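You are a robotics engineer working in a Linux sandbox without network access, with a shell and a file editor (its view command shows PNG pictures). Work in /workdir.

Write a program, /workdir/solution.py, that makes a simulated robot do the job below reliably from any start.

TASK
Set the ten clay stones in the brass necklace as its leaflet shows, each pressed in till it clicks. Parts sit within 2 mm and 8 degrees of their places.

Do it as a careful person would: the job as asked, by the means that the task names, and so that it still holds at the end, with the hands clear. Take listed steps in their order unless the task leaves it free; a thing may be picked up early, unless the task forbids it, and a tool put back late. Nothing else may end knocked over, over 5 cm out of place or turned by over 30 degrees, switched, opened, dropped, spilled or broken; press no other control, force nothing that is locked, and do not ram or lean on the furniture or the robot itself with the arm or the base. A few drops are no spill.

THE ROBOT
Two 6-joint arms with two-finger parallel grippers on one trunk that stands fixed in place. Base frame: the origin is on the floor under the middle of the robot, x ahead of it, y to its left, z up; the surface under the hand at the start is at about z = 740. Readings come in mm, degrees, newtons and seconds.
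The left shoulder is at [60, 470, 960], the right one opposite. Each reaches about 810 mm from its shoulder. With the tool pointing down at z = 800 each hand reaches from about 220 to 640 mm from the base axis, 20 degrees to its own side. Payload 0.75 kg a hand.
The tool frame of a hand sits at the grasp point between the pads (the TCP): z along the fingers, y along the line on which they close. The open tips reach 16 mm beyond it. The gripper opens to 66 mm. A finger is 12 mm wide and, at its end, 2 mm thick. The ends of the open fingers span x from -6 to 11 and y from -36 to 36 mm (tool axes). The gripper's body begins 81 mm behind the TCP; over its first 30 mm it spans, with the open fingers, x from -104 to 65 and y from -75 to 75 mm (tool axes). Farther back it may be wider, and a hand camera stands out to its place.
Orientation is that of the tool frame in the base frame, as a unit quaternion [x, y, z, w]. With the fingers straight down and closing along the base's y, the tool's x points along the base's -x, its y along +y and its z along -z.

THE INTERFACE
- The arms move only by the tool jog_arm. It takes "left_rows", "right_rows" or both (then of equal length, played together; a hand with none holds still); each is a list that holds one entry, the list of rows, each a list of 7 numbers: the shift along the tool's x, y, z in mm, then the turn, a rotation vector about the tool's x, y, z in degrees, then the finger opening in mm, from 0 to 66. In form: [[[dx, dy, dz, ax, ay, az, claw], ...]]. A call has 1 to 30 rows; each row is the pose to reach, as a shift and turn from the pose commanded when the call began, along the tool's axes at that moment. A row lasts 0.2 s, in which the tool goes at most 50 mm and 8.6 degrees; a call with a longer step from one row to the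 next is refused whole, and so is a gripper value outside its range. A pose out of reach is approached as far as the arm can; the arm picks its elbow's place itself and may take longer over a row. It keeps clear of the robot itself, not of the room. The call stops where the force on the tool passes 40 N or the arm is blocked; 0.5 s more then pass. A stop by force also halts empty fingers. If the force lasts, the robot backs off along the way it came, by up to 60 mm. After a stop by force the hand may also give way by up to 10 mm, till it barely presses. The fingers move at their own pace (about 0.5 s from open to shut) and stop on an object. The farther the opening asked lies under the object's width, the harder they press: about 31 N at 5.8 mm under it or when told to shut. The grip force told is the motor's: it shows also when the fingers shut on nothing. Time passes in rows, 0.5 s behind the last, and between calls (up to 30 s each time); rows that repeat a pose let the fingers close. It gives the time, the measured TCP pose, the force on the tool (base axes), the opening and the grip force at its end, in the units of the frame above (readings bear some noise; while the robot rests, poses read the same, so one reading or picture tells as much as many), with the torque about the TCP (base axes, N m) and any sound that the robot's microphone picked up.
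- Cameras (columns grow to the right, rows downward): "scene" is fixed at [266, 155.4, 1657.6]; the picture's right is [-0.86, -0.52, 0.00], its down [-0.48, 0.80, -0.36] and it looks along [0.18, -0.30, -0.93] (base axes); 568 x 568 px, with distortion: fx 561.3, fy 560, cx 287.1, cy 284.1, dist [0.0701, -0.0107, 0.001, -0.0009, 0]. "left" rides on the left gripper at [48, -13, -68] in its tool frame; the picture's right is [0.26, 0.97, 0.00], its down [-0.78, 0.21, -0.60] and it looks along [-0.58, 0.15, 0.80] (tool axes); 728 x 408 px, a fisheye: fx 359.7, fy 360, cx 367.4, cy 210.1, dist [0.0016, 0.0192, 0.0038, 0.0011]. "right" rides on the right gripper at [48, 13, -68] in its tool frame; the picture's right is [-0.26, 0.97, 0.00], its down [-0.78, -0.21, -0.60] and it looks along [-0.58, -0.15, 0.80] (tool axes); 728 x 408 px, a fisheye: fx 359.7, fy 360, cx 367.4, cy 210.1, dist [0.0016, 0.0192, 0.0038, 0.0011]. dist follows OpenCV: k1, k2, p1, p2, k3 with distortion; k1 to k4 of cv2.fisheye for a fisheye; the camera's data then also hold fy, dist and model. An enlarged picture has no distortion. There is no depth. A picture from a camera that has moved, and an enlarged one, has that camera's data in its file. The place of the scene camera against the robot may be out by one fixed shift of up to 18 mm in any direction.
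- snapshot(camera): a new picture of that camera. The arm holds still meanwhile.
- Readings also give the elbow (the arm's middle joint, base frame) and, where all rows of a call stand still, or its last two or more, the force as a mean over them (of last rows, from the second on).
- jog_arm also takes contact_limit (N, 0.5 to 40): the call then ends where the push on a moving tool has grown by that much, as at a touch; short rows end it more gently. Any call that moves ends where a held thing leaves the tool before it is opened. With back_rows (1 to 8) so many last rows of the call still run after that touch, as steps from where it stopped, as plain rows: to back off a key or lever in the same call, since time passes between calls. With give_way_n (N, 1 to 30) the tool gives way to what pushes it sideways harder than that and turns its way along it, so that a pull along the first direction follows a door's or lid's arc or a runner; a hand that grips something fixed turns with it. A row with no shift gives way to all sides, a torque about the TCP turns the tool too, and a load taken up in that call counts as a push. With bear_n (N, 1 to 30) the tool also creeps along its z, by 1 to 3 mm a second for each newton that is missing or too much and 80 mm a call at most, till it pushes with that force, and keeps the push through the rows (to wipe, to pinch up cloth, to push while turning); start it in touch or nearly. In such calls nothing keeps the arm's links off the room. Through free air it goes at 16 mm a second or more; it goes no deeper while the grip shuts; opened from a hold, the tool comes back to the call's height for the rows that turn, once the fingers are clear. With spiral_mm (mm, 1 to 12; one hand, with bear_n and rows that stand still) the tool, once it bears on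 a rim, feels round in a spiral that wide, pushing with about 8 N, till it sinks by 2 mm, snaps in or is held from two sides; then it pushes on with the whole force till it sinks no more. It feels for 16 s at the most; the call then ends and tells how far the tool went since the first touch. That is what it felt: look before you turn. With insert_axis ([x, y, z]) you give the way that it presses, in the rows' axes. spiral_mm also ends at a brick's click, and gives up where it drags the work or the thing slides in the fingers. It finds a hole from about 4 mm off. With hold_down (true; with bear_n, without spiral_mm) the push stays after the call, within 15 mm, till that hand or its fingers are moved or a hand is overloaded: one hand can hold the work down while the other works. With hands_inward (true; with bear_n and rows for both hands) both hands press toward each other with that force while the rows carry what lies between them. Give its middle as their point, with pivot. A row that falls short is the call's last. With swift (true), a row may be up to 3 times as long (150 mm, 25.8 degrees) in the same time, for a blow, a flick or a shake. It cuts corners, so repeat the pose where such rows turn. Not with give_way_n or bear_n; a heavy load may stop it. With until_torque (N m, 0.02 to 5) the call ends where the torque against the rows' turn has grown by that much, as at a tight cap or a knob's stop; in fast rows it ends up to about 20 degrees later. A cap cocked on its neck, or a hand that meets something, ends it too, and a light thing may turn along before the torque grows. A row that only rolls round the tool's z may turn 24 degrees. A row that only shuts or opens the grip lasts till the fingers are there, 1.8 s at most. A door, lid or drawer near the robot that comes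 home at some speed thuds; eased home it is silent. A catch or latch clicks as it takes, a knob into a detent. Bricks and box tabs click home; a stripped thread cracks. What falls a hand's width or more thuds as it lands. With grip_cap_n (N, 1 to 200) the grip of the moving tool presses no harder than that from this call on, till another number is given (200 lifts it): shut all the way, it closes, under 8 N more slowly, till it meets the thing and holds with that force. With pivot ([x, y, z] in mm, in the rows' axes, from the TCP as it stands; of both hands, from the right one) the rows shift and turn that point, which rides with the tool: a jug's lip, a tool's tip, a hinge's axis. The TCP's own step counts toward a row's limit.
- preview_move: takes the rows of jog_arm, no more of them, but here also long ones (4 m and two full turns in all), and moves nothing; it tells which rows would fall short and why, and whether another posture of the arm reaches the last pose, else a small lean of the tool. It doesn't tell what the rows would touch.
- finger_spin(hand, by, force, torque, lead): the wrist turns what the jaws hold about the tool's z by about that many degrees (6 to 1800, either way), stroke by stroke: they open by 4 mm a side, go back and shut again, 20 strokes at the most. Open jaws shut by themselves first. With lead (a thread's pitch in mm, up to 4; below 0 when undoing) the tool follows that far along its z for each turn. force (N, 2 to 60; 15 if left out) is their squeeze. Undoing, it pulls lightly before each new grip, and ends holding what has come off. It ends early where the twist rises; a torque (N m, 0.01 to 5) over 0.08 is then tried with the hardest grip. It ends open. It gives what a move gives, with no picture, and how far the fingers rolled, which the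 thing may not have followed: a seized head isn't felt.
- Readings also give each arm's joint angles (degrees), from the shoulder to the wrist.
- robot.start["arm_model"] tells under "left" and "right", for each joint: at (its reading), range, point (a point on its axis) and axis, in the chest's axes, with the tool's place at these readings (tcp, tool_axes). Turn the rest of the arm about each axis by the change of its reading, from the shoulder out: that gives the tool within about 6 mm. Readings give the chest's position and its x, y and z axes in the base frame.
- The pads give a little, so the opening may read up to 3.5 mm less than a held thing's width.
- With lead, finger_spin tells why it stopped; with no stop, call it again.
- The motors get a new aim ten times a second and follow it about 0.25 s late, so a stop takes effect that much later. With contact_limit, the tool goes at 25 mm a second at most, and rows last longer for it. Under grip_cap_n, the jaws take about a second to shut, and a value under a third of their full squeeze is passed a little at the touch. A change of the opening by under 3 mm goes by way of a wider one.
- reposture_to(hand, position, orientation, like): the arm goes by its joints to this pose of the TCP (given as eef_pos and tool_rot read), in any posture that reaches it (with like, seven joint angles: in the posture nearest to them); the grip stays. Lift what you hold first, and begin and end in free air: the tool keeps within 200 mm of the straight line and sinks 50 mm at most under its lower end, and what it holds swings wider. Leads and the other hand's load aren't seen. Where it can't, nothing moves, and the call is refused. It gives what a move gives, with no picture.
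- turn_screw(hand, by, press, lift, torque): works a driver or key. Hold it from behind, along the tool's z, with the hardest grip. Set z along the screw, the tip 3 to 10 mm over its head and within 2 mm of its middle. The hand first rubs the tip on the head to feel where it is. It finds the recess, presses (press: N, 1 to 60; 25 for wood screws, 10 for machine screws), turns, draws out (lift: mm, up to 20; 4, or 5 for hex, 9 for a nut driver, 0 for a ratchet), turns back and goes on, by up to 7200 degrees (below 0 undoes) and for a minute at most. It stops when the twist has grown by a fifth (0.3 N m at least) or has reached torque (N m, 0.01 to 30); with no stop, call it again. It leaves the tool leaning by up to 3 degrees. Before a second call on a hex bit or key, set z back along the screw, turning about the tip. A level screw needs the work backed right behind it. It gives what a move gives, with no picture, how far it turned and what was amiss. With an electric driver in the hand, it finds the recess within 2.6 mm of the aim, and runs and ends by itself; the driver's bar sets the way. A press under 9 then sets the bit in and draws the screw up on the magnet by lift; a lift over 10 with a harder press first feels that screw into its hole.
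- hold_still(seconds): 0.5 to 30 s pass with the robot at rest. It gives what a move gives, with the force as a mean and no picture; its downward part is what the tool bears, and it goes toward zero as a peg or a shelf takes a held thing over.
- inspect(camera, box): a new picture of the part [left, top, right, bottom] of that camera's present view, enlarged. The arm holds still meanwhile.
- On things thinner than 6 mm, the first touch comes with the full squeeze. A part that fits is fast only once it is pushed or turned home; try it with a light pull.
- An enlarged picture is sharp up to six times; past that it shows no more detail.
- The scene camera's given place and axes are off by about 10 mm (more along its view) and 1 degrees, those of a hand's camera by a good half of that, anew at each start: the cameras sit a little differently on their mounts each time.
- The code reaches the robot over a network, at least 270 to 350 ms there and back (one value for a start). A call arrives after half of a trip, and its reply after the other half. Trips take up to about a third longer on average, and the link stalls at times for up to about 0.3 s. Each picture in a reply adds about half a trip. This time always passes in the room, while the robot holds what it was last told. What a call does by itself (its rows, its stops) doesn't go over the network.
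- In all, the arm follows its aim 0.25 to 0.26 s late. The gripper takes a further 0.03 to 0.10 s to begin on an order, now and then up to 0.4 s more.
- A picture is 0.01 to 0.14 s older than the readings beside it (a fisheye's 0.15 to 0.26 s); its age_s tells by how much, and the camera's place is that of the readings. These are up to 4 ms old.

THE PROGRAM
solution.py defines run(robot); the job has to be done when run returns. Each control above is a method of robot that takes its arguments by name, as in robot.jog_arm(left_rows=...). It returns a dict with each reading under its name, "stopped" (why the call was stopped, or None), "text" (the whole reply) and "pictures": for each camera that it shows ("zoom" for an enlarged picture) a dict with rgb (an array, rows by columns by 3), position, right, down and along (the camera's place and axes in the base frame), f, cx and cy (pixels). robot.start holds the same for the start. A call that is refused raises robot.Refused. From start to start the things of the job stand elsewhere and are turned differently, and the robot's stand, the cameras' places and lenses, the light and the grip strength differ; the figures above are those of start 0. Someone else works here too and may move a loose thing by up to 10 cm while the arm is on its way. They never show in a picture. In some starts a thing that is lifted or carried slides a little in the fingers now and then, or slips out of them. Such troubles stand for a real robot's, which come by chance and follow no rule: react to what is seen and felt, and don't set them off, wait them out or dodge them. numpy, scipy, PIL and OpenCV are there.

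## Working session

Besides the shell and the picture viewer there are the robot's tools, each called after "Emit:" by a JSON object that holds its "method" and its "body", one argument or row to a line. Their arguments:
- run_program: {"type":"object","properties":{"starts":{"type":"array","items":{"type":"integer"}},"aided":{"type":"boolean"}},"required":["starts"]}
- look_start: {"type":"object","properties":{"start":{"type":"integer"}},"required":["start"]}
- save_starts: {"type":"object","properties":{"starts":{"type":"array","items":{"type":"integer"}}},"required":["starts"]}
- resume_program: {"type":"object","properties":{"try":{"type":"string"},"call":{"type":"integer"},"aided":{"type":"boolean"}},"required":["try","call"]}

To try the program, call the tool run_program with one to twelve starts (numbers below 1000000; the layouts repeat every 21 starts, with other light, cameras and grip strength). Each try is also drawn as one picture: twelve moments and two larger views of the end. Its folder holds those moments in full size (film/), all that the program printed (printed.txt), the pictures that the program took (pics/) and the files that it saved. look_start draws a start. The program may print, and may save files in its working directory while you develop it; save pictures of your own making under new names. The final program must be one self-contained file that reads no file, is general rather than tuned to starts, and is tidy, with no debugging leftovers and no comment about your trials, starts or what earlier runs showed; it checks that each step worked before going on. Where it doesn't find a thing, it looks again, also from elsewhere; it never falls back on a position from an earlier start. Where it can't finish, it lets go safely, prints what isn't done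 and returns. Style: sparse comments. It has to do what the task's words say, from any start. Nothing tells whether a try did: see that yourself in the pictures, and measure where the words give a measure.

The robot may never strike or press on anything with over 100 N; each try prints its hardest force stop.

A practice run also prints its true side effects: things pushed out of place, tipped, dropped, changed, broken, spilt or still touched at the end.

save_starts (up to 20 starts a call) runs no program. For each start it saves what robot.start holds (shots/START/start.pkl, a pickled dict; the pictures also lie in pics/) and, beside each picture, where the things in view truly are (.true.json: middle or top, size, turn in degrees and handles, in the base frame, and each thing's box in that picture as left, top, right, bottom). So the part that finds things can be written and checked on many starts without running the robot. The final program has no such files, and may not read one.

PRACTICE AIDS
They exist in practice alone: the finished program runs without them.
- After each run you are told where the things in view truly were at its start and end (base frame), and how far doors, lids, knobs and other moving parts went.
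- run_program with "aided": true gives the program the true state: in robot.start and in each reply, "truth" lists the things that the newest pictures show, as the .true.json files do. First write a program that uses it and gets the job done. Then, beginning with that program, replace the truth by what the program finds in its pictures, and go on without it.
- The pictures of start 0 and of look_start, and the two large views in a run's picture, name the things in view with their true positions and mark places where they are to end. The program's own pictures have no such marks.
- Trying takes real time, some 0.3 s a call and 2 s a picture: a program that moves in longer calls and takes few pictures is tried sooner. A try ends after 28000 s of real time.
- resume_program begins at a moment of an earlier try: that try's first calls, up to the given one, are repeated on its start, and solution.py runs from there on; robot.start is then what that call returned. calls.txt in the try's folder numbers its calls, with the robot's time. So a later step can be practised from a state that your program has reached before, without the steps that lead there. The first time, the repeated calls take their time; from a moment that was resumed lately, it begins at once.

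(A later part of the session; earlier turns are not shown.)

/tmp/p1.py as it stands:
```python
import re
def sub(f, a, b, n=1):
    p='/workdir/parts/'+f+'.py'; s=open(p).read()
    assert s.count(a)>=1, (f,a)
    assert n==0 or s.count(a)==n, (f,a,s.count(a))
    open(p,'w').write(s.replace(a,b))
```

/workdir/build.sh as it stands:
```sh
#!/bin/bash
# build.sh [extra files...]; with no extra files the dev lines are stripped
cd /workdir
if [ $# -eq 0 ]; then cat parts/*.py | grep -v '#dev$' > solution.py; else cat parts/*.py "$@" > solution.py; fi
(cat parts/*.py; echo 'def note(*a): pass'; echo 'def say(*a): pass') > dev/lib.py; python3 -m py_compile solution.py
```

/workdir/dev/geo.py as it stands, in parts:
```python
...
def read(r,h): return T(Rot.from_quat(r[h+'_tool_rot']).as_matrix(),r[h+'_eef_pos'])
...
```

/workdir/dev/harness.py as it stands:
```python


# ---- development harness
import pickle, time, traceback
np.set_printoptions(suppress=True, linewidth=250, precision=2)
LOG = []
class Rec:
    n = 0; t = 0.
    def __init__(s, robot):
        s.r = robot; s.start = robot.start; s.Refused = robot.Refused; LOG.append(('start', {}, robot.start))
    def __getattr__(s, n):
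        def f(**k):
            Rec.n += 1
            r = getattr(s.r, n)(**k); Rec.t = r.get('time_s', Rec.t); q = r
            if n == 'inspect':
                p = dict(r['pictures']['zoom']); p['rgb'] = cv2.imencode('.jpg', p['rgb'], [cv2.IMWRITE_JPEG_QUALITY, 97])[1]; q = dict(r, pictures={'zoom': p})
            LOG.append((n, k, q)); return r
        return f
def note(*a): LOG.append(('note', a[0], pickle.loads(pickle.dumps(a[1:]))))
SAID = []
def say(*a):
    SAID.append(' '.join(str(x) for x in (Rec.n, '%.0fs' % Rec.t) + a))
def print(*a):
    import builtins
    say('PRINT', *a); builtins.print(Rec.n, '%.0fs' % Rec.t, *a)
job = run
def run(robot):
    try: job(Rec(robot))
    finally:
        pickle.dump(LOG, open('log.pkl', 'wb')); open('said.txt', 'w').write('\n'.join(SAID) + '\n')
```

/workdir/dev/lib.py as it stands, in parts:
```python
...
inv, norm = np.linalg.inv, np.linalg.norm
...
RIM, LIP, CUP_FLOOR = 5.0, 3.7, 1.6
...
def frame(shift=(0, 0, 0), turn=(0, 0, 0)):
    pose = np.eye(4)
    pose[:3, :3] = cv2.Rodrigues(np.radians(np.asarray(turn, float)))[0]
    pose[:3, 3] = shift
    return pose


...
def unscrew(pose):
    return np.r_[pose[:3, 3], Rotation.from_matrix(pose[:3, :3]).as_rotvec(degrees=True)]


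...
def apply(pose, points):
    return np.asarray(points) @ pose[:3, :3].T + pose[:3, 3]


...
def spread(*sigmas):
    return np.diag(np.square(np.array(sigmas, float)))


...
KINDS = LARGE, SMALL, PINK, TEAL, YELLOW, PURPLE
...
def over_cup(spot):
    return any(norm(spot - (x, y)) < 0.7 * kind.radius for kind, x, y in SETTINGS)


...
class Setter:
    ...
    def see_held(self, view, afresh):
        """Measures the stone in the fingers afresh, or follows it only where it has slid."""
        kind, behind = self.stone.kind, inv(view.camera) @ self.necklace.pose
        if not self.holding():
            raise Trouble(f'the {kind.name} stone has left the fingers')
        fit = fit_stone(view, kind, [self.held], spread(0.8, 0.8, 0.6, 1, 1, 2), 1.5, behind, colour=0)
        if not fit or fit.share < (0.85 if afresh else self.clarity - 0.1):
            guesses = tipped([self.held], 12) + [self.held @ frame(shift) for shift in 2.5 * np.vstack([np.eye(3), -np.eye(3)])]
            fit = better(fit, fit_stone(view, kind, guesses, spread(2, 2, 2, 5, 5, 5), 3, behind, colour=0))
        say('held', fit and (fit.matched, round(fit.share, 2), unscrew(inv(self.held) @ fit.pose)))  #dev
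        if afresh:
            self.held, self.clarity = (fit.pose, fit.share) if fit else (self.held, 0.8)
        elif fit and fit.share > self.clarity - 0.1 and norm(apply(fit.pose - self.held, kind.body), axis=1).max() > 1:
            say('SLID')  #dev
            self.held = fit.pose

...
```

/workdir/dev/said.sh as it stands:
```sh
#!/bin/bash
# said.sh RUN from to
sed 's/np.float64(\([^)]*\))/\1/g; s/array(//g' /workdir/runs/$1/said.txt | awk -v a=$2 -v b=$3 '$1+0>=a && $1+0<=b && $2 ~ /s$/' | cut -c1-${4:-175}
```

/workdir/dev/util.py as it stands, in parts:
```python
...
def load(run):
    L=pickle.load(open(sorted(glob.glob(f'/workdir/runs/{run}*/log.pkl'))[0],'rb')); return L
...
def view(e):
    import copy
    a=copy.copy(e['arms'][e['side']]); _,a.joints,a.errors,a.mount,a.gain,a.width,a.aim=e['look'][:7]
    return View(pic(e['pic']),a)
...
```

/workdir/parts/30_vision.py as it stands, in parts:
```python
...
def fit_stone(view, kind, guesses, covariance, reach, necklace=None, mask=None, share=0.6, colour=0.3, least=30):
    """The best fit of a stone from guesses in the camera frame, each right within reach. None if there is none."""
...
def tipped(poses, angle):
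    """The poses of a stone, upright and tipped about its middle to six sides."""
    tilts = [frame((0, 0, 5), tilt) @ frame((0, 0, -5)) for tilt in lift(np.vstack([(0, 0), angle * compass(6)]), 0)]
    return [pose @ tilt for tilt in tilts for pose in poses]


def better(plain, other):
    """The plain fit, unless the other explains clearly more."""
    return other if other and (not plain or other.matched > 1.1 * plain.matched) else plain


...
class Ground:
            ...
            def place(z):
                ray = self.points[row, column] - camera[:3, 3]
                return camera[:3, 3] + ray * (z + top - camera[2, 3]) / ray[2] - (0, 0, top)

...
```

```bash
cd /workdir && cat > dev/t45.py <<'EOF'
from util import *
import warnings; warnings.simplefilter('ignore')
seqs=pickle.load(open('/workdir/dev/held.pkl','rb'))
n=0
for S in seqs:
    kind=[k for k in KINDS if k.name==S[0]['kind']][0]; held=S[0]['guess']; clarity=.8
    for i,e in enumerate(S):
        v=view(e); behind=e['behind']; rel=inv(behind)@held
        fit=fit_stone(v,kind,[held],spread(.8,.8,.6,1,1,2),1.5,behind,share=0,colour=0,least=0)
        if i==0:
            if not fit or fit.share<.85:
                g=tipped([held],12)+[held@frame(s) for s in 2.5*np.vstack([np.eye(3),-np.eye(3)])]
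                fit=better(fit,fit_stone(v,kind,g,spread(2,2,2,5,5,5),3,behind,colour=0))
            if fit: held,clarity=fit.pose,fit.share
            continue
        n+=1
        d=norm(apply(fit.pose-held,kind.body),axis=1).max() if fit else -1
        if not fit or d>1 or fit.share<clarity-.15:
            print(e['run'],e['c'],kind.name[:5],'z %.1f'%(rel[2,3]-1.6),over_cup(rel[:2,3]),fit and (fit.matched,round(fit.share,2),round(clarity,2)),'d %.1f'%d,fit and unscrew(inv(held)@fit.pose))
        if fit and d>1 and fit.share>clarity-.1: held=fit.pose
print(n)
EOF
cd dev && time python3 t45.py
```

```text
013_start0 176 pink  z 2.0 True (60, np.float64(0.95), np.float64(1.0)) d 1.5 [-0.11 -0.68  0.43  2.35 -0.85 -1.16]
013_start12 239 yello z 2.5 True (46, np.float64(0.74), np.float64(1.0)) d 0.3 [-0.17  0.07  0.2   0.07 -0.18 -0.  ]
013_start13 252 yello z 2.6 True (49, np.float64(0.74), np.float64(1.0)) d 1.8 [-0.66 -0.94  0.75  1.11 -1.52 -0.  ]
013_start13 352 purpl z 19.9 False (74, np.float64(0.94), np.float64(0.99)) d 1.6 [-0.84 -0.44 -0.43 -2.37  0.18  2.05]
013_start13 354 purpl z -10.9 False (75, np.float64(0.95), np.float64(0.99)) d 2.5 [ 0.51 -0.01  0.47 -0.39 -3.59  5.55]
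013_start7 242 yello z 3.0 True (47, np.float64(0.77), np.float64(1.0)) d 1.0 [-0.71  0.21  0.67 -0.04  0.47 -0.  ]
015_start13 252 yello z 2.3 True (58, np.float64(0.83), np.float64(0.99)) d 0.3 [-0.08 -0.1   0.1   0.39 -0.47  0.  ]
015_start17 153 pink  z 7.5 True (67, np.float64(1.0), np.float64(1.0)) d 2.8 [-0.16  0.   -2.71  0.24  0.31  0.75]
015_start35 139 pink  z 2.4 True (79, np.float64(0.88), np.float64(0.96)) d 1.3 [-0.68 -0.15  0.26  0.53 -2.37  0.3 ]
015_start35 141 pink  z 3.7 True (90, np.float64(1.0), np.float64(0.96)) d 1.5 [ 0.87  0.19 -0.41 -0.3   2.17 -0.2 ]
015_start35 151 pink  z 1.7 True (78, np.float64(0.87), np.float64(0.96)) d 2.1 [-1.73 -0.43  0.99  0.2   0.05  0.44]
015_start35 286 yello z 2.2 True (69, np.float64(0.84), np.float64(0.99)) d 1.6 [-0.79 -0.49  0.49  1.5  -2.27  0.  ]
015_start35 310 yello z 2.5 True (68, np.float64(0.79), np.float64(0.99)) d 1.8 [-0.8   0.8   0.98 -0.71 -1.07  0.  ]
016_start4 184 pink  z -9.0 False (22, np.float64(0.5), np.float64(0.98)) d 2.1 [ 0.9   0.47  0.7   0.18  0.35 -4.36]
016_start4 186 pink  z -9.0 False (27, np.float64(0.6), np.float64(0.98)) d 1.1 [ 0.57 -0.47 -0.1   0.07  0.02  1.57]
016_start4 188 pink  z -9.3 False (26, np.float64(0.6), np.float64(0.98)) d 0.8 [ 0.53 -0.1   0.02  0.07  0.23  1.42]
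016_start4 190 pink  z -9.3 False (27, np.float64(0.63), np.float64(0.98)) d 0.8 [0.51 0.   0.19 0.13 0.35 1.33]
016_start5 168 pink  z 2.3 True (70, np.float64(0.84), np.float64(0.99)) d 2.5 [ 0.03  1.53  1.28 -1.98  0.24 -0.32]
1174
real	0m28.288s
user	0m27.816s
sys	0m0.574s
```

```bash
cd /workdir && cat > /tmp/e2.py <<'EOF'
exec(open('/tmp/p1.py').read())
sub('80_job','''        fit = fit_stone(view, kind, [self.held], spread(0.8, 0.8, 0.6, 1, 1, 2), 1.5, behind, colour=0)
        if not fit or fit.share < (0.85 if afresh else self.clarity - 0.1):
''','''        place = (inv(behind) @ self.held)[:3, 3]
        at_rim = over_cup(place[:2]) and place[2] < RIM + 4 and not kind.petal_length
        fit = fit_stone(view, kind, [self.held], spread(0.8, 0.8, 0.6, 1, 1, 2), 1.5, behind, colour=0, least=15)
        if not at_rim and (not fit or fit.share < (0.85 if afresh else self.clarity - 0.1)):
''')
sub('80_job','elif fit and fit.share > self.clarity - 0.1 and','elif fit and fit.share > self.clarity - (0.04 if at_rim else 0.1) and')
EOF
python3 /tmp/e2.py && ./build.sh dev/harness.py
```

```text
(no output)
```

Emit:
{"method": "run_program", "body": {
  "starts": [21,22,23,24,26,27,29,30,31,34,36,37]
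}}

```text
start 21: the program ran to its end; ended at 714 s after 400 calls; force stops 0; side effects: none; picture: runs/017_start21/film.png
truly, at the start (base frame, mm): large daisy stone middle [587.0, -229.0, 745.0], turned 96.0 degrees; small daisy stone middle [587.0, 185.0, 745.0], turned -99.0 degrees; small daisy stone middle [424.0, -257.0, 745.0], turned -103.0 degrees; square pink stone middle [475.0, 174.0, 745.0], turned -114.0 degrees; square pink stone middle [454.0, 124.0, 745.0], turned -145.0 degrees; oval teal stone middle [564.0, 118.0, 745.0], turned -68.0 degrees; oval teal stone middle [626.0, -277.0, 745.0], turned 24.0 degrees; round yellow stone middle [647.0, 111.0, 745.0], turned 113.0 degrees; round yellow stone middle [382.0, -246.0, 745.0], turned -62.0 degrees; purple teardrop stone middle [525.0, -246.0, 745.0], turned -21.0 degrees; brass necklace middle [544.0, -40.0, 753.0], turned -90.0 degrees; setting pad middle [545.0, -40.0, 745.0], turned -90.0 degrees; brass piston middle [485.0, 305.0, 748.0], turned -90.0 degrees; die disc middle [575.0, 300.0, 757.0], turned -90.0 degrees; die rest middle [575.0, 300.0, 747.0], turned -90.0 degrees; extruder nozzle middle [515.0, 360.0, 749.0], turned -90.0 degrees
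truly, at the end (base frame, mm): large daisy stone middle [501.0, -41.0, 757.0], turned 135.0 degrees; small daisy stone middle [514.0, -6.0, 757.0], turned -91.0 degrees; small daisy stone middle [513.0, -77.0, 757.0], turned -163.0 degrees; square pink stone middle [536.0, 19.0, 757.0], turned 179.0 degrees; square pink stone middle [535.0, -102.0, 757.0], turned 178.0 degrees; oval teal stone middle [565.0, 30.0, 757.0], turned -91.0 degrees; oval teal stone middle [564.0, -114.0, 757.0], turned 90.0 degrees; round yellow stone middle [647.0, 111.0, 745.0], turned 113.0 degrees; round yellow stone middle [382.0, -246.0, 745.0], turned -62.0 degrees; purple teardrop stone middle [525.0, -246.0, 745.0], turned -21.0 degrees; brass piston middle [485.0, 305.0, 748.0], turned -90.0 degrees; extruder nozzle middle [515.0, 360.0, 749.0], turned -90.0 degrees; extruder stand middle [575.0, 485.0, 765.0], turned -90.0 degrees; die disc middle [575.0, 300.0, 757.0], turned -90.0 degrees; die rest middle [575.0, 300.0, 747.0], turned -90.0 degrees; extruder barrel middle [645.0, 355.0, 783.0], turned -90.0 degrees
137 222s Trying again: the right arm fell short.
144 229s Trying again: the fingers did not get round the pink square stone.
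239 381s Trying again: the yellow round stone is not where it was.
265 434s Trying again: the yellow round stone is not where it was.
285 476s Trying again: the yellow round stone is not where it was.
305 516s Trying again: the yellow round stone is not where it was.
325 556s Trying again: the yellow round stone is not where it was.
351 609s Trying again: the yellow round stone is not where it was.
377 663s Trying again: the yellow round stone is not where it was.
397 704s Stopped: the yellow round stone is not where it was.
400 714s Not set: yellow round, yellow round, purple teardrop.

start 22: the program ran to its end; ended at 440 s after 304 calls; force stops 0; side effects: none; picture: runs/017_start22/film.png
truly, at the start (base frame, mm): large daisy stone middle [362.0, -195.0, 745.0], turned 20.0 degrees; small daisy stone middle [535.0, 226.0, 745.0], turned -152.0 degrees; small daisy stone middle [309.0, -326.0, 745.0], turned 62.0 degrees; square pink stone middle [243.0, 15.0, 745.0], turned -124.0 degrees; square pink stone middle [308.0, -212.0, 745.0], turned -99.0 degrees; oval teal stone middle [498.0, 117.0, 745.0], turned -30.0 degrees; oval teal stone middle [512.0, -187.0, 745.0], turned 52.0 degrees; round yellow stone middle [385.0, 225.0, 745.0], turned -81.0 degrees; round yellow stone middle [484.0, -240.0, 745.0], turned -11.0 degrees; purple teardrop stone middle [321.0, -258.0, 745.0], turned -179.0 degrees; brass necklace middle [394.0, -40.0, 753.0], turned -90.0 degrees; setting pad middle [395.0, -40.0, 745.0], turned -90.0 degrees; brass piston middle [335.0, 305.0, 748.0], turned -90.0 degrees; die disc middle [425.0, 300.0, 757.0], turned -90.0 degrees; die rest middle [425.0, 300.0, 747.0], turned -90.0 degrees
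truly, at the end (base frame, mm): large daisy stone middle [351.0, -41.0, 757.0], turned 45.0 degrees; small daisy stone middle [365.0, -5.0, 757.0], turned -90.0 degrees; small daisy stone middle [364.0, -76.0, 757.0], turned 126.0 degrees; square pink stone middle [387.0, 20.0, 757.0], turned -91.0 degrees; square pink stone middle [385.0, -102.0, 757.0], turned -91.0 degrees; oval teal stone middle [416.0, 31.0, 757.0], turned 89.0 degrees; oval teal stone middle [414.0, -113.0, 757.0], turned -91.0 degrees; round yellow stone middle [443.0, 31.0, 757.0], turned -163.0 degrees; round yellow stone middle [441.0, -115.0, 757.0], turned -39.0 degrees; purple teardrop stone middle [311.0, -40.0, 757.0], turned -91.0 degrees; extruder nozzle middle [365.0, 360.0, 749.0], turned -90.0 degrees; brass piston middle [335.0, 305.0, 748.0], turned -90.0 degrees; extruder stand middle [425.0, 485.0, 765.0], turned -90.0 degrees; die disc middle [425.0, 300.0, 757.0], turned -90.0 degrees; die rest middle [425.0, 300.0, 747.0], turned -90.0 degrees; extruder barrel middle [495.0, 355.0, 783.0], turned -90.0 degrees
304 440s All ten stones are set.

start 23: the program ran to its end; ended at 450 s after 301 calls; force stops 0; side effects: none; picture: runs/017_start23/film.png
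truly, at the start (base frame, mm): large daisy stone middle [292.0, -241.0, 745.0], turned 2.0 degrees; small daisy stone middle [547.0, 143.0, 745.0], turned -67.0 degrees; small daisy stone middle [287.0, 18.0, 745.0], turned 41.0 degrees; square pink stone middle [625.0, -73.0, 745.0], turned -65.0 degrees; square pink stone middle [468.0, -267.0, 745.0], turned -178.0 degrees; oval teal stone middle [281.0, -28.0, 745.0], turned 166.0 degrees; oval teal stone middle [613.0, -194.0, 745.0], turned -43.0 degrees; round yellow stone middle [500.0, 235.0, 745.0], turned -138.0 degrees; round yellow stone middle [388.0, -264.0, 745.0], turned -32.0 degrees; purple teardrop stone middle [427.0, 212.0, 745.0], turned -3.0 degrees; brass necklace middle [444.0, -40.0, 753.0], turned -90.0 degrees; setting pad middle [445.0, -40.0, 745.0], turned -90.0 degrees; brass piston middle [385.0, 305.0, 748.0], turned -90.0 degrees; die disc middle [475.0, 300.0, 757.0], turned -90.0 degrees; die rest middle [475.0, 300.0, 747.0], turned -90.0 degrees; extruder nozzle middle [415.0, 360.0, 749.0], turned -90.0 degrees
truly, at the end (base frame, mm): large daisy stone middle [402.0, -43.0, 757.0], turned 93.0 degrees; small daisy stone middle [414.0, -6.0, 757.0], turned -86.0 degrees; small daisy stone middle [416.0, -78.0, 757.0], turned 57.0 degrees; square pink stone middle [435.0, 19.0, 757.0], turned -88.0 degrees; square pink stone middle [439.0, -102.0, 757.0], turned -89.0 degrees; oval teal stone middle [464.0, 31.0, 757.0], turned -87.0 degrees; oval teal stone middle [468.0, -112.0, 757.0], turned -88.0 degrees; round yellow stone middle [491.0, 33.0, 757.0], turned 169.0 degrees; round yellow stone middle [495.0, -113.0, 757.0], turned -84.0 degrees; purple teardrop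 stone middle [362.0, -44.0, 757.0], turned -88.0 degrees; extruder nozzle middle [415.0, 360.0, 749.0], turned -90.0 degrees; brass piston middle [385.0, 305.0, 748.0], turned -90.0 degrees; extruder stand middle [475.0, 485.0, 765.0], turned -90.0 degrees; die disc middle [475.0, 300.0, 757.0], turned -90.0 degrees; die rest middle [475.0, 300.0, 747.0], turned -90.0 degrees; extruder barrel middle [545.0, 355.0, 783.0], turned -90.0 degrees
34 69s Trying again: the large daisy stone is not where it was.
301 450s All ten stones are set.

start 24: the program ran to its end; ended at 446 s after 299 calls; force stops 0; side effects: none; picture: runs/017_start24/film.png
truly, at the start (base frame, mm): large daisy stone middle [221.0, 3.0, 745.0], turned -37.0 degrees; small daisy stone middle [391.0, 126.0, 745.0], turned -84.0 degrees; small daisy stone middle [312.0, -230.0, 745.0], turned -42.0 degrees; square pink stone middle [351.0, 253.0, 745.0], turned 128.0 degrees; square pink stone middle [407.0, -343.0, 745.0], turned -101.0 degrees; oval teal stone middle [516.0, 163.0, 745.0], turned 122.0 degrees; oval teal stone middle [491.0, -225.0, 745.0], turned -21.0 degrees; round yellow stone middle [438.0, 156.0, 745.0], turned 23.0 degrees; round yellow stone middle [260.0, -284.0, 745.0], turned -5.0 degrees; purple teardrop stone middle [304.0, 222.0, 745.0], turned 154.0 degrees; brass necklace middle [394.0, -40.0, 753.0], turned -90.0 degrees; setting pad middle [395.0, -40.0, 745.0], turned -90.0 degrees; necklace leaflet middle [671.0, 7.0, 873.0], turned -83.0 degrees; brass piston middle [335.0, 305.0, 748.0], turned -90.0 degrees; die disc middle [425.0, 300.0, 757.0], turned -90.0 degrees; die rest middle [425.0, 300.0, 747.0], turned -90.0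 degrees
truly, at the end (base frame, mm): large daisy stone middle [350.0, -40.0, 757.0], turned -134.0 degrees; small daisy stone middle [363.0, -5.0, 757.0], turned -91.0 degrees; small daisy stone middle [363.0, -76.0, 757.0], turned -19.0 degrees; square pink stone middle [385.0, 20.0, 757.0], turned -180.0 degrees; square pink stone middle [385.0, -101.0, 757.0], turned -1.0 degrees; oval teal stone middle [414.0, 31.0, 757.0], turned -93.0 degrees; oval teal stone middle [414.0, -112.0, 757.0], turned -90.0 degrees; round yellow stone middle [441.0, 32.0, 757.0], turned 12.0 degrees; round yellow stone middle [441.0, -114.0, 757.0], turned -24.0 degrees; purple teardrop stone middle [310.0, -40.0, 757.0], turned -90.0 degrees; extruder nozzle middle [365.0, 360.0, 749.0], turned -90.0 degrees; brass piston middle [335.0, 305.0, 748.0], turned -90.0 degrees; extruder stand middle [425.0, 485.0, 765.0], turned -90.0 degrees; die disc middle [425.0, 300.0, 757.0], turned -90.0 degrees; die rest middle [425.0, 300.0, 747.0], turned -90.0 degrees; extruder barrel middle [495.0, 355.0, 783.0], turned -90.0 degrees
299 446s All ten stones are set.

start 26: the program ran to its end; ended at 433 s after 287 calls; force stops 0; side effects: none; picture: runs/017_start26/film.png
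truly, at the start (base frame, mm): large daisy stone middle [350.0, -358.0, 745.0], turned 95.0 degrees; small daisy stone middle [352.0, 66.0, 745.0], turned -18.0 degrees; small daisy stone middle [279.0, -256.0, 745.0], turned -62.0 degrees; square pink stone middle [455.0, 76.0, 745.0], turned -86.0 degrees; square pink stone middle [477.0, -279.0, 745.0], turned 159.0 degrees; oval teal stone middle [279.0, 73.0, 745.0], turned 155.0 degrees; oval teal stone middle [233.0, -38.0, 745.0], turned 24.0 degrees; round yellow stone middle [436.0, -258.0, 745.0], turned -74.0 degrees; round yellow stone middle [268.0, -326.0, 745.0], turned 172.0 degrees; purple teardrop stone middle [405.0, 88.0, 745.0], turned 173.0 degrees; brass necklace middle [394.0, -90.0, 753.0], turned -90.0 degrees; setting pad middle [395.0, -90.0, 745.0], turned -90.0 degrees; brass piston middle [335.0, 255.0, 748.0], turned -90.0 degrees; die disc middle [425.0, 250.0, 757.0], turned -90.0 degrees; die rest middle [425.0, 250.0, 747.0], turned -90.0 degrees; extruder nozzle middle [365.0, 310.0, 749.0], turned -90.0 degrees
truly, at the end (base frame, mm): large daisy stone middle [351.0, -88.0, 757.0], turned 133.0 degrees; small daisy stone middle [365.0, -53.0, 757.0], turned -92.0 degrees; small daisy stone middle [363.0, -124.0, 757.0], turned -20.0 degrees; square pink stone middle [388.0, -28.0, 757.0], turned -93.0 degrees; square pink stone middle [383.0, -150.0, 757.0], turned 88.0 degrees; oval teal stone middle [412.0, -162.0, 757.0], turned 90.0 degrees; oval teal stone middle [417.0, -18.0, 757.0], turned -93.0 degrees; round yellow stone middle [439.0, -164.0, 757.0], turned -76.0 degrees; round yellow stone middle [444.0, -18.0, 757.0], turned -55.0 degrees; purple teardrop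 stone middle [310.0, -86.0, 757.0], turned -89.0 degrees; extruder stand middle [425.0, 435.0, 765.0], turned -90.0 degrees; extruder nozzle middle [365.0, 310.0, 749.0], turned -90.0 degrees; brass piston middle [335.0, 255.0, 748.0], turned -90.0 degrees; extruder barrel middle [495.0, 305.0, 783.0], turned -90.0 degrees; die rest middle [425.0, 250.0, 747.0], turned -90.0 degrees; extruder leaflet middle [674.0, 435.0, 873.0], turned -90.0 degrees
287 433s All ten stones are set.

start 27: the program ran to its end; ended at 450 s after 311 calls; force stops 0; side effects: none; picture: runs/017_start27/film.png
truly, at the start (base frame, mm): large daisy stone middle [490.0, -251.0, 745.0], turned 61.0 degrees; small daisy stone middle [368.0, 152.0, 745.0], turned 51.0 degrees; small daisy stone middle [390.0, -295.0, 745.0], turned 171.0 degrees; square pink stone middle [428.0, 147.0, 745.0], turned 121.0 degrees; square pink stone middle [387.0, -222.0, 745.0], turned 105.0 degrees; oval teal stone middle [345.0, 102.0, 745.0], turned 104.0 degrees; oval teal stone middle [516.0, -193.0, 745.0], turned -83.0 degrees; round yellow stone middle [308.0, -184.0, 745.0], turned -33.0 degrees; round yellow stone middle [439.0, -253.0, 745.0], turned -51.0 degrees; purple teardrop stone middle [565.0, 218.0, 745.0], turned 11.0 degrees; brass necklace middle [444.0, -40.0, 753.0], turned -90.0 degrees; setting pad middle [445.0, -40.0, 745.0], turned -90.0 degrees; brass piston middle [385.0, 305.0, 748.0], turned -90.0 degrees; die disc middle [475.0, 300.0, 757.0], turned -90.0 degrees; die rest middle [475.0, 300.0, 747.0], turned -90.0 degrees; necklace leaflet middle [715.0, -41.0, 873.0], turned -95.0 degrees
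truly, at the end (base frame, mm): large daisy stone middle [401.0, -41.0, 757.0], turned 92.0 degrees; small daisy stone middle [413.0, -5.0, 757.0], turned 128.0 degrees; small daisy stone middle [415.0, -76.0, 757.0], turned -160.0 degrees; square pink stone middle [434.0, 21.0, 757.0], turned 92.0 degrees; square pink stone middle [437.0, -101.0, 757.0], turned 92.0 degrees; oval teal stone middle [463.0, 33.0, 757.0], turned 92.0 degrees; oval teal stone middle [467.0, -111.0, 757.0], turned -87.0 degrees; round yellow stone middle [489.0, 35.0, 757.0], turned 140.0 degrees; round yellow stone middle [494.0, -111.0, 757.0], turned -51.0 degrees; purple teardrop stone middle [360.0, -42.0, 757.0], turned -88.0 degrees; extruder nozzle middle [415.0, 360.0, 749.0], turned -90.0 degrees; brass piston middle [385.0, 305.0, 748.0], turned -90.0 degrees; extruder stand middle [475.0, 485.0, 765.0], turned -90.0 degrees; die disc middle [475.0, 300.0, 757.0], turned -90.0 degrees; die rest middle [475.0, 300.0, 747.0], turned -90.0 degrees; extruder barrel middle [545.0, 355.0, 783.0], turned -90.0 degrees
34 69s Trying again: the large daisy stone is not where it was.
311 449s All ten stones are set.

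start 29: the program ran to its end; ended at 456 s after 301 calls; force stops 0; side effects: none; picture: runs/017_start29/film.png
truly, at the start (base frame, mm): large daisy stone middle [352.0, -229.0, 745.0], turned -42.0 degrees; small daisy stone middle [442.0, 133.0, 745.0], turned -22.0 degrees; small daisy stone middle [466.0, -222.0, 745.0], turned 99.0 degrees; square pink stone middle [243.0, -150.0, 745.0], turned -161.0 degrees; square pink stone middle [279.0, -200.0, 745.0], turned -112.0 degrees; oval teal stone middle [299.0, 139.0, 745.0], turned -78.0 degrees; oval teal stone middle [262.0, -312.0, 745.0], turned -75.0 degrees; round yellow stone middle [239.0, 44.0, 745.0], turned 116.0 degrees; round yellow stone middle [581.0, -240.0, 745.0], turned 104.0 degrees; purple teardrop stone middle [351.0, 124.0, 745.0], turned -82.0 degrees; brass necklace middle [394.0, -40.0, 753.0], turned -90.0 degrees; setting pad middle [395.0, -40.0, 745.0], turned -90.0 degrees; brass piston middle [335.0, 305.0, 748.0], turned -90.0 degrees; die disc middle [425.0, 300.0, 757.0], turned -90.0 degrees; necklace leaflet middle [693.0, 29.0, 873.0], turned -84.0 degrees; die rest middle [425.0, 300.0, 747.0], turned -90.0 degrees
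truly, at the end (base frame, mm): large daisy stone middle [350.0, -40.0, 757.0], turned -45.0 degrees; small daisy stone middle [363.0, -4.0, 757.0], turned -18.0 degrees; small daisy stone middle [364.0, -75.0, 757.0], turned 127.0 degrees; square pink stone middle [385.0, -101.0, 757.0], turned -90.0 degrees; square pink stone middle [385.0, 21.0, 757.0], turned 91.0 degrees; oval teal stone middle [414.0, 32.0, 757.0], turned -91.0 degrees; oval teal stone middle [414.0, -112.0, 757.0], turned -90.0 degrees; round yellow stone middle [441.0, 34.0, 757.0], turned -118.0 degrees; round yellow stone middle [441.0, -113.0, 757.0], turned 114.0 degrees; purple teardrop stone middle [310.0, -40.0, 757.0], turned -90.0 degrees; extruder nozzle middle [365.0, 360.0, 749.0], turned -90.0 degrees; brass piston middle [335.0, 305.0, 748.0], turned -90.0 degrees; extruder stand middle [425.0, 485.0, 765.0], turned -90.0 degrees; die disc middle [425.0, 300.0, 757.0], turned -90.0 degrees; die rest middle [425.0, 300.0, 747.0], turned -90.0 degrees; extruder barrel middle [495.0, 355.0, 783.0], turned -90.0 degrees
301 456s All ten stones are set.

start 30: the program ran to its end; ended at 522 s after 342 calls; force stops 0; side effects: none; picture: runs/017_start30/film.png
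truly, at the start (base frame, mm): large daisy stone middle [453.0, -193.0, 745.0], turned -169.0 degrees; small daisy stone middle [401.0, 194.0, 745.0], turned 42.0 degrees; small daisy stone middle [309.0, -255.0, 745.0], turned 50.0 degrees; square pink stone middle [317.0, 117.0, 745.0], turned 91.0 degrees; square pink stone middle [612.0, -282.0, 745.0], turned -176.0 degrees; oval teal stone middle [478.0, 225.0, 745.0], turned -63.0 degrees; oval teal stone middle [543.0, -188.0, 745.0], turned 12.0 degrees; round yellow stone middle [512.0, 182.0, 745.0], turned -15.0 degrees; round yellow stone middle [503.0, -253.0, 745.0], turned -165.0 degrees; purple teardrop stone middle [460.0, 154.0, 745.0], turned 65.0 degrees; brass necklace middle [444.0, -40.0, 753.0], turned -90.0 degrees; setting pad middle [445.0, -40.0, 745.0], turned -90.0 degrees; brass piston middle [385.0, 305.0, 748.0], turned -90.0 degrees; die disc middle [475.0, 300.0, 757.0], turned -90.0 degrees; die rest middle [475.0, 300.0, 747.0], turned -90.0 degrees; necklace leaflet middle [732.0, 0.0, 873.0], turned -85.0 degrees
truly, at the end (base frame, mm): large daisy stone middle [402.0, -40.0, 757.0], turned -137.0 degrees; small daisy stone middle [417.0, -5.0, 757.0], turned -93.0 degrees; small daisy stone middle [414.0, -76.0, 757.0], turned 52.0 degrees; square pink stone middle [439.0, 19.0, 757.0], turned -2.0 degrees; square pink stone middle [434.0, -102.0, 757.0], turned 177.0 degrees; oval teal stone middle [469.0, 29.0, 757.0], turned -92.0 degrees; oval teal stone middle [463.0, -115.0, 757.0], turned -92.0 degrees; round yellow stone middle [496.0, 29.0, 757.0], turned -55.0 degrees; round yellow stone middle [489.0, -117.0, 757.0], turned -167.0 degrees; purple teardrop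 stone middle [361.0, -38.0, 757.0], turned -92.0 degrees; extruder nozzle middle [415.0, 360.0, 749.0], turned -90.0 degrees; brass piston middle [385.0, 305.0, 748.0], turned -90.0 degrees; extruder stand middle [475.0, 485.0, 765.0], turned -90.0 degrees; die disc middle [475.0, 300.0, 757.0], turned -90.0 degrees; die rest middle [475.0, 300.0, 747.0], turned -90.0 degrees; extruder leaflet middle [724.0, 485.0, 873.0], turned -90.0 degrees
106 171s Trying again: the small daisy stone lies askew on its setting.
116 191s Trying again: the grip on the small daisy stone failed.
342 522s All ten stones are set.

start 31: the program ran to its end; ended at 507 s after 336 calls; force stops 0; side effects: none; picture: runs/017_start31/film.png
truly, at the start (base frame, mm): large daisy stone middle [307.0, -249.0, 745.0], turned -66.0 degrees; small daisy stone middle [601.0, 136.0, 745.0], turned -129.0 degrees; small daisy stone middle [465.0, -249.0, 745.0], turned -43.0 degrees; square pink stone middle [288.0, -104.0, 745.0], turned -106.0 degrees; square pink stone middle [403.0, -263.0, 745.0], turned -87.0 degrees; oval teal stone middle [431.0, 64.0, 745.0], turned -90.0 degrees; oval teal stone middle [311.0, 61.0, 745.0], turned -59.0 degrees; round yellow stone middle [493.0, 134.0, 745.0], turned 15.0 degrees; round yellow stone middle [600.0, -155.0, 745.0], turned 112.0 degrees; purple teardrop stone middle [576.0, 69.0, 745.0], turned 177.0 degrees; brass necklace middle [444.0, -90.0, 753.0], turned -90.0 degrees; setting pad middle [445.0, -90.0, 745.0], turned -90.0 degrees; brass piston middle [385.0, 255.0, 748.0], turned -90.0 degrees; die disc middle [475.0, 250.0, 757.0], turned -90.0 degrees; die rest middle [475.0, 250.0, 747.0], turned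 -90.0 degrees; extruder nozzle middle [415.0, 310.0, 749.0], turned -90.0 degrees
truly, at the end (base frame, mm): large daisy stone middle [399.0, -88.0, 757.0], turned -44.0 degrees; small daisy stone middle [412.0, -52.0, 757.0], turned -159.0 degrees; small daisy stone middle [413.0, -123.0, 757.0], turned -18.0 degrees; square pink stone middle [433.0, -26.0, 757.0], turned 1.0 degrees; square pink stone middle [434.0, -148.0, 757.0], turned -90.0 degrees; oval teal stone middle [462.0, -15.0, 757.0], turned -91.0 degrees; oval teal stone middle [464.0, -159.0, 757.0], turned -91.0 degrees; round yellow stone middle [489.0, -14.0, 757.0], turned 79.0 degrees; round yellow stone middle [491.0, -160.0, 757.0], turned 72.0 degrees; purple teardrop stone middle [359.0, -88.0, 757.0], turned -89.0 degrees; extruder nozzle middle [415.0, 310.0, 749.0], turned -90.0 degrees; extruder stand middle [475.0, 435.0, 765.0], turned -90.0 degrees; brass piston middle [385.0, 255.0, 748.0], turned -90.0 degrees; die disc middle [475.0, 250.0, 757.0], turned -90.0 degrees; die rest middle [475.0, 250.0, 747.0], turned -90.0 degrees; extruder barrel middle [545.0, 305.0, 783.0], turned -90.0 degrees
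34 71s Trying again: the large daisy stone is not where it was.
336 507s All ten stones are set.

start 34: the program ran to its end; ended at 569 s after 361 calls; force stops 0; side effects: none; picture: runs/017_start34/film.png
truly, at the start (base frame, mm): large daisy stone middle [325.0, -167.0, 745.0], turned -138.0 degrees; small daisy stone middle [599.0, 116.0, 745.0], turned -7.0 degrees; small daisy stone middle [322.0, -101.0, 745.0], turned 98.0 degrees; square pink stone middle [433.0, 169.0, 745.0], turned -80.0 degrees; square pink stone middle [448.0, -216.0, 745.0], turned 105.0 degrees; oval teal stone middle [539.0, 150.0, 745.0], turned -132.0 degrees; oval teal stone middle [357.0, -265.0, 745.0], turned -152.0 degrees; round yellow stone middle [499.0, 220.0, 745.0], turned 125.0 degrees; round yellow stone middle [324.0, -47.0, 745.0], turned 61.0 degrees; purple teardrop stone middle [630.0, 231.0, 745.0], turned -172.0 degrees; brass necklace middle [494.0, -40.0, 753.0], turned -90.0 degrees; setting pad middle [495.0, -40.0, 745.0], turned -90.0 degrees; brass piston middle [435.0, 305.0, 748.0], turned -90.0 degrees; die disc middle [525.0, 300.0, 757.0], turned -90.0 degrees; die rest middle [525.0, 300.0, 747.0], turned -90.0 degrees; extruder nozzle middle [465.0, 360.0, 749.0], turned -90.0 degrees
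truly, at the end (base frame, mm): large daisy stone middle [448.0, -41.0, 757.0], turned -45.0 degrees; small daisy stone middle [462.0, -5.0, 757.0], turned -17.0 degrees; small daisy stone middle [461.0, -77.0, 757.0], turned 126.0 degrees; square pink stone middle [483.0, 20.0, 757.0], turned 90.0 degrees; square pink stone middle [483.0, -102.0, 757.0], turned 90.0 degrees; oval teal stone middle [512.0, 31.0, 757.0], turned -90.0 degrees; oval teal stone middle [512.0, -113.0, 757.0], turned -90.0 degrees; round yellow stone middle [539.0, 32.0, 757.0], turned 43.0 degrees; round yellow stone middle [539.0, -114.0, 757.0], turned 61.0 degrees; purple teardrop stone middle [408.0, -41.0, 757.0], turned -90.0 degrees; extruder nozzle middle [465.0, 360.0, 749.0], turned -90.0 degrees; brass piston middle [435.0, 305.0, 748.0], turned -90.0 degrees; extruder stand middle [525.0, 485.0, 765.0], turned -90.0 degrees; die disc middle [525.0, 300.0, 757.0], turned -90.0 degrees; die rest middle [525.0, 300.0, 747.0], turned -90.0 degrees; extruder barrel middle [595.0, 355.0, 783.0], turned -90.0 degrees
269 425s Trying again: the yellow round stone is not where it was.
307 480s Trying again: the fingers did not get round the purple teardrop stone.
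361 569s All ten stones are set.

start 36: the program ran to its end; ended at 430 s after 290 calls; force stops 0; side effects: none; picture: runs/017_start36/film.png
truly, at the start (base frame, mm): large daisy stone middle [507.0, -306.0, 745.0], turned -62.0 degrees; small daisy stone middle [368.0, 158.0, 745.0], turned 93.0 degrees; small daisy stone middle [256.0, -250.0, 745.0], turned -8.0 degrees; square pink stone middle [208.0, -75.0, 745.0], turned 170.0 degrees; square pink stone middle [363.0, -252.0, 745.0], turned -44.0 degrees; oval teal stone middle [483.0, 238.0, 745.0], turned 103.0 degrees; oval teal stone middle [321.0, -213.0, 745.0], turned -79.0 degrees; round yellow stone middle [389.0, 104.0, 745.0], turned -7.0 degrees; round yellow stone middle [465.0, -196.0, 745.0], turned 19.0 degrees; purple teardrop stone middle [470.0, 136.0, 745.0], turned 161.0 degrees; brass necklace middle [394.0, -40.0, 753.0], turned -90.0 degrees; setting pad middle [395.0, -40.0, 745.0], turned -90.0 degrees; brass piston middle [335.0, 305.0, 748.0], turned -90.0 degrees; necklace leaflet middle [664.0, -4.0, 873.0], turned -100.0 degrees; die disc middle [425.0, 300.0, 757.0], turned -90.0 degrees; die rest middle [425.0, 300.0, 747.0], turned -90.0 degrees
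truly, at the end (base frame, mm): large daisy stone middle [352.0, -38.0, 757.0], turned -133.0 degrees; small daisy stone middle [365.0, -3.0, 757.0], turned 55.0 degrees; small daisy stone middle [366.0, -74.0, 757.0], turned 55.0 degrees; square pink stone middle [386.0, 23.0, 757.0], turned 90.0 degrees; square pink stone middle [388.0, -99.0, 757.0], turned 0.0 degrees; oval teal stone middle [415.0, 34.0, 757.0], turned 93.0 degrees; oval teal stone middle [417.0, -110.0, 757.0], turned -89.0 degrees; round yellow stone middle [442.0, 36.0, 757.0], turned 11.0 degrees; round yellow stone middle [444.0, -110.0, 757.0], turned 10.0 degrees; purple teardrop stone middle [311.0, -39.0, 757.0], turned -89.0 degrees; extruder nozzle middle [365.0, 360.0, 749.0], turned -90.0 degrees; brass piston middle [335.0, 305.0, 748.0], turned -90.0 degrees; extruder stand middle [425.0, 485.0, 765.0], turned -90.0 degrees; die disc middle [425.0, 300.0, 757.0], turned -90.0 degrees; die rest middle [425.0, 300.0, 747.0], turned -90.0 degrees; extruder barrel middle [495.0, 355.0, 783.0], turned -90.0 degrees
290 430s All ten stones are set.

start 37: the program ran to its end; ended at 453 s after 303 calls; force stops 0; side effects: none; picture: runs/017_start37/film.png
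truly, at the start (base frame, mm): large daisy stone middle [429.0, -350.0, 745.0], turned -111.0 degrees; small daisy stone middle [359.0, 158.0, 745.0], turned -112.0 degrees; small daisy stone middle [320.0, -295.0, 745.0], turned -64.0 degrees; square pink stone middle [274.0, 249.0, 745.0], turned 109.0 degrees; square pink stone middle [514.0, -213.0, 745.0], turned 18.0 degrees; oval teal stone middle [523.0, 164.0, 745.0], turned -90.0 degrees; oval teal stone middle [243.0, -61.0, 745.0], turned 143.0 degrees; round yellow stone middle [408.0, 140.0, 745.0], turned -132.0 degrees; round yellow stone middle [512.0, -296.0, 745.0], turned 51.0 degrees; purple teardrop stone middle [245.0, 141.0, 745.0], turned -162.0 degrees; brass necklace middle [394.0, -40.0, 753.0], turned -90.0 degrees; setting pad middle [395.0, -40.0, 745.0], turned -90.0 degrees; brass piston middle [335.0, 305.0, 748.0], turned -90.0 degrees; necklace leaflet middle [685.0, -46.0, 873.0], turned -90.0 degrees; die disc middle [425.0, 300.0, 757.0], turned -90.0 degrees; die rest middle [425.0, 300.0, 747.0], turned -90.0 degrees
truly, at the end (base frame, mm): large daisy stone middle [349.0, -40.0, 757.0], turned -91.0 degrees; small daisy stone middle [363.0, -5.0, 757.0], turned -18.0 degrees; small daisy stone middle [362.0, -76.0, 757.0], turned -19.0 degrees; square pink stone middle [385.0, 20.0, 757.0], turned -1.0 degrees; square pink stone middle [383.0, -102.0, 757.0], turned -1.0 degrees; oval teal stone middle [415.0, 30.0, 757.0], turned 88.0 degrees; oval teal stone middle [412.0, -114.0, 757.0], turned 89.0 degrees; round yellow stone middle [442.0, 31.0, 757.0], turned -80.0 degrees; round yellow stone middle [439.0, -115.0, 757.0], turned -57.0 degrees; purple teardrop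 stone middle [309.0, -40.0, 757.0], turned -91.0 degrees; extruder nozzle middle [365.0, 360.0, 749.0], turned -90.0 degrees; brass piston middle [335.0, 305.0, 748.0], turned -90.0 degrees; extruder stand middle [425.0, 485.0, 765.0], turned -90.0 degrees; die disc middle [425.0, 300.0, 757.0], turned -90.0 degrees; die rest middle [425.0, 300.0, 747.0], turned -90.0 degrees; extruder barrel middle [495.0, 355.0, 783.0], turned -90.0 degrees
89 138s Trying again: the small daisy stone is not where it was.
303 453s All ten stones are set.
```

```bash
cd /workdir && dev/said.sh 017_start21 0 40 400; echo ...; dev/said.sh 017_start21 128 150 250; echo ...;  dev/said.sh 017_start21 230 310 260; cat dev/t43.py
```

```text
8 14s necklace left (473, 0.99) [450. -50.   0.]
10 18s necklace left (577, 0.93) [548.42 -37.73  -0.02]
12 23s necklace left (503, 0.95) [546.35 -36.14   1.21]
14 29s stones [('small', 586.5, 190.6, 739.9, -9.0, 0.0), ('pink ', 453.9, 127.7, 739.4, 36.0, 0.1), ('pink ', 474.0, 178.2, 739.4, -23.7, 0.0), ('teal ', 564.3, 122.6, 739.4, 19.3, 0.1), ('yello', 648.3, 115.7, 739.4, 0.0, 0.0)]
16 33s stones [('small', 585.9, 189.8, 740.4, -9.1, 0.0), ('teal ', 563.5, 121.7, 739.4, 22.6, 0.0), ('yello', 647.2, 114.7, 739.4, 0.0, 0.0)]
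24 48s necklace right (586, 0.99) [543.61 -36.05   0.62]
26 51s necklace right (523, 0.96) [546.04 -41.7    0.71]
28 57s necklace right (578, 0.91) [544.82 -42.58   0.62]
30 63s stones [('large', 581.5, -232.3, 739.8, 6.0, 0.1), ('small', 419.1, -260.4, 739.4, -13.0, 0.0), ('teal ', 620.7, -279.9, 739.6, 113.7, 0.0), ('yello', 581.7, -120.3, 751.9, 0.0, 0.0), ('purpl', 518.6, -252.5, 739.4, 68.0, 0.0)]
30 63s hop large daisy 0 right cost 1.0 0 -12 45 0
32 67s stones [('large', 582.7, -233.8, 739.4, 6.0, 0.1)]
34 69s pick 181 0.94 [ 0.11  0.24 -0.41  0.03 -0.26  0.09] miss [ 0.08 -0.25 -0.9   0.01  0.06  0.18] h 0.9
35 71s width 32.6 33.998705384181825
37 75s held (174, 0.91, [ 0.38,  0.06, -0.04,  0.06, -0.36,  1.93]))
37 75s rel [ 1.85 -1.37 21.46  0.05 -0.23  1.93] neck 294 0.87 [ 0.33  0.12  0.48  0.12 -0.24  0.01]
39 77s held (170, 0.89, [-0.01, -0.03,  0.02,  0.1 , -0.11,  0.04]))
39 77s rel [-1.25 -0.59  8.44  0.51  0.65  0.37] neck 291 0.89 [-0.12  0.08  0.36  0.09 -0.17  0.01]
...
130 202s    !! snap None 
130 202s press 8 [-11.3, 14.5, 15.5] [ 0.41 -2.6   1.7 ]
131 203s SET 3 ['snap']
131 203s hop pink square 4 right cost 13.6 0 -36 90 4
136 220s stones [('pink ', 451.7, 121.0, 739.4, 34.3, 0.2), ('teal ', 561.9, 115.1, 739.4, 19.9, 0.0)]
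137 222s SHORT time_s: 221.5
137 222s PRINT Trying again: the right arm fell short.
138 223s hop pink square 4 right cost 13.8 0 -36 90 4
140 225s stones [('pink ', 451.4, 120.7, 739.4, 34.0, 0.3)]
141 227s SHORT time_s: 227.3
142 227s pick 120 1.0 [ 1.09 -0.12 -0.89 -0.05 -0.12  0.52] miss [-12.05  -1.08 -21.42   0.26   0.09   0.2 ] h 24.4
143 229s SHORT time_s: 229.0
144 229s pick 116 0.97 [ 1.11 -0.4  -0.92 -0.11 -0.2   0.51] miss [ -2.6   -2.88 -10.22   0.46  -0.38   0.03] h 9.8
144 229s PRINT Trying again: the fingers did not get round the pink square stone.
145 231s hop pink square 4 left cost 14.2 270 -8 45 None
149 243s stones [('pink ', 452.0, 120.5, 739.8, 34.6, 0.1)]
...
231 362s seated (101, 1.0, [-0.62, -0.13,  1.86,  0.01,  0.33, -0.72])) neck 103 0.74 [ 0.17 -0.24  0.36  0.07  0.01 -0.3 ]
233 365s    !! snap None 
234 367s press 8 [-13.5, 16.4, 14.2] [ 0.14 -2.4   0.64]
235 368s SET 5 ['snap']
235 368s hop yellow round 8 right cost 2.1 0 -20 27 8
239 381s stones []
239 381s PRINT Trying again: the yellow round stone is not where it was.
242 387s stones []
244 390s stones [('purpl', 518.1, -254.5, 739.4, 69.0, 0.0)]
246 395s stones []
249 402s stones []
251 407s stones [('purpl', 518.3, -254.8, 739.8, 69.4, 0.0)]
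253 411s stones [('purpl', 517.4, -254.2, 739.4, 68.3, 0.1)]
255 414s stones []
257 418s stones []
259 422s stones []
261 424s stones []
263 429s stones [('yello', 579.2, -123.7, 752.3, 0.0, 0.1), ('purpl', 517.1, -254.6, 739.4, 68.2, 0.0)]
263 429s hop yellow round 8 right cost 3.3 342 -24 36 8
265 434s stones []
265 434s PRINT Trying again: the yellow round stone is not where it was.
268 441s stones []
270 444s stones [('purpl', 517.8, -254.6, 739.4, 69.1, 0.1)]
272 449s stones []
275 457s stones []
277 462s stones [('purpl', 518.4, -254.9, 739.6, 69.5, 0.0)]
279 465s stones [('purpl', 517.2, -254.1, 739.4, 68.1, 0.1)]
281 468s stones []
283 472s stones [('yello', 583.0, -119.6, 751.9, 0.0, 0.0)]
283 472s hop yellow round 8 right cost 1.8 9 -20 18 8
285 476s stones []
285 476s PRINT Trying again: the yellow round stone is not where it was.
288 481s stones []
290 485s stones [('purpl', 517.8, -254.6, 739.4, 69.1, 0.0)]
292 489s stones []
295 497s stones []
297 502s stones [('purpl', 518.3, -254.6, 739.4, 69.6, 0.0)]
299 505s stones [('purpl', 517.4, -254.2, 739.4, 68.4, 0.1)]
301 508s stones []
303 512s stones [('yello', 582.8, -118.4, 751.7, -0.0, 0.0)]
303 512s hop yellow round 8 right cost 1.8 9 -20 18 8
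305 516s stones []
305 516s PRINT Trying again: the yellow round stone is not where it was.
308 521s stones []
310 525s stones [('purpl', 518.0, -254.7, 739.4, 69.1, 0.1)]
from util import *
ims=[]
for a in sys.argv[1:]:
    run,cs=a.split(':'); L,V=replay(run)
    for c in map(int,cs.split(',')):
        v=view(V[c]); im=draw(v,np.zeros((0,3))); s=max(im.shape[:2]); im=np.pad(im,((0,s-im.shape[0]),(0,s-im.shape[1]),(0,0)))
        cv2.putText(im,f'{run} {c}',(10,30),0,.8,(255,255,255),2); ims.append(im)
sheet(ims,3,640)
```

```bash
cd /workdir/dev && python3 t43.py 017_start21:30,239,251,253,255,257,259,261,263
```

```text
(no output)
```

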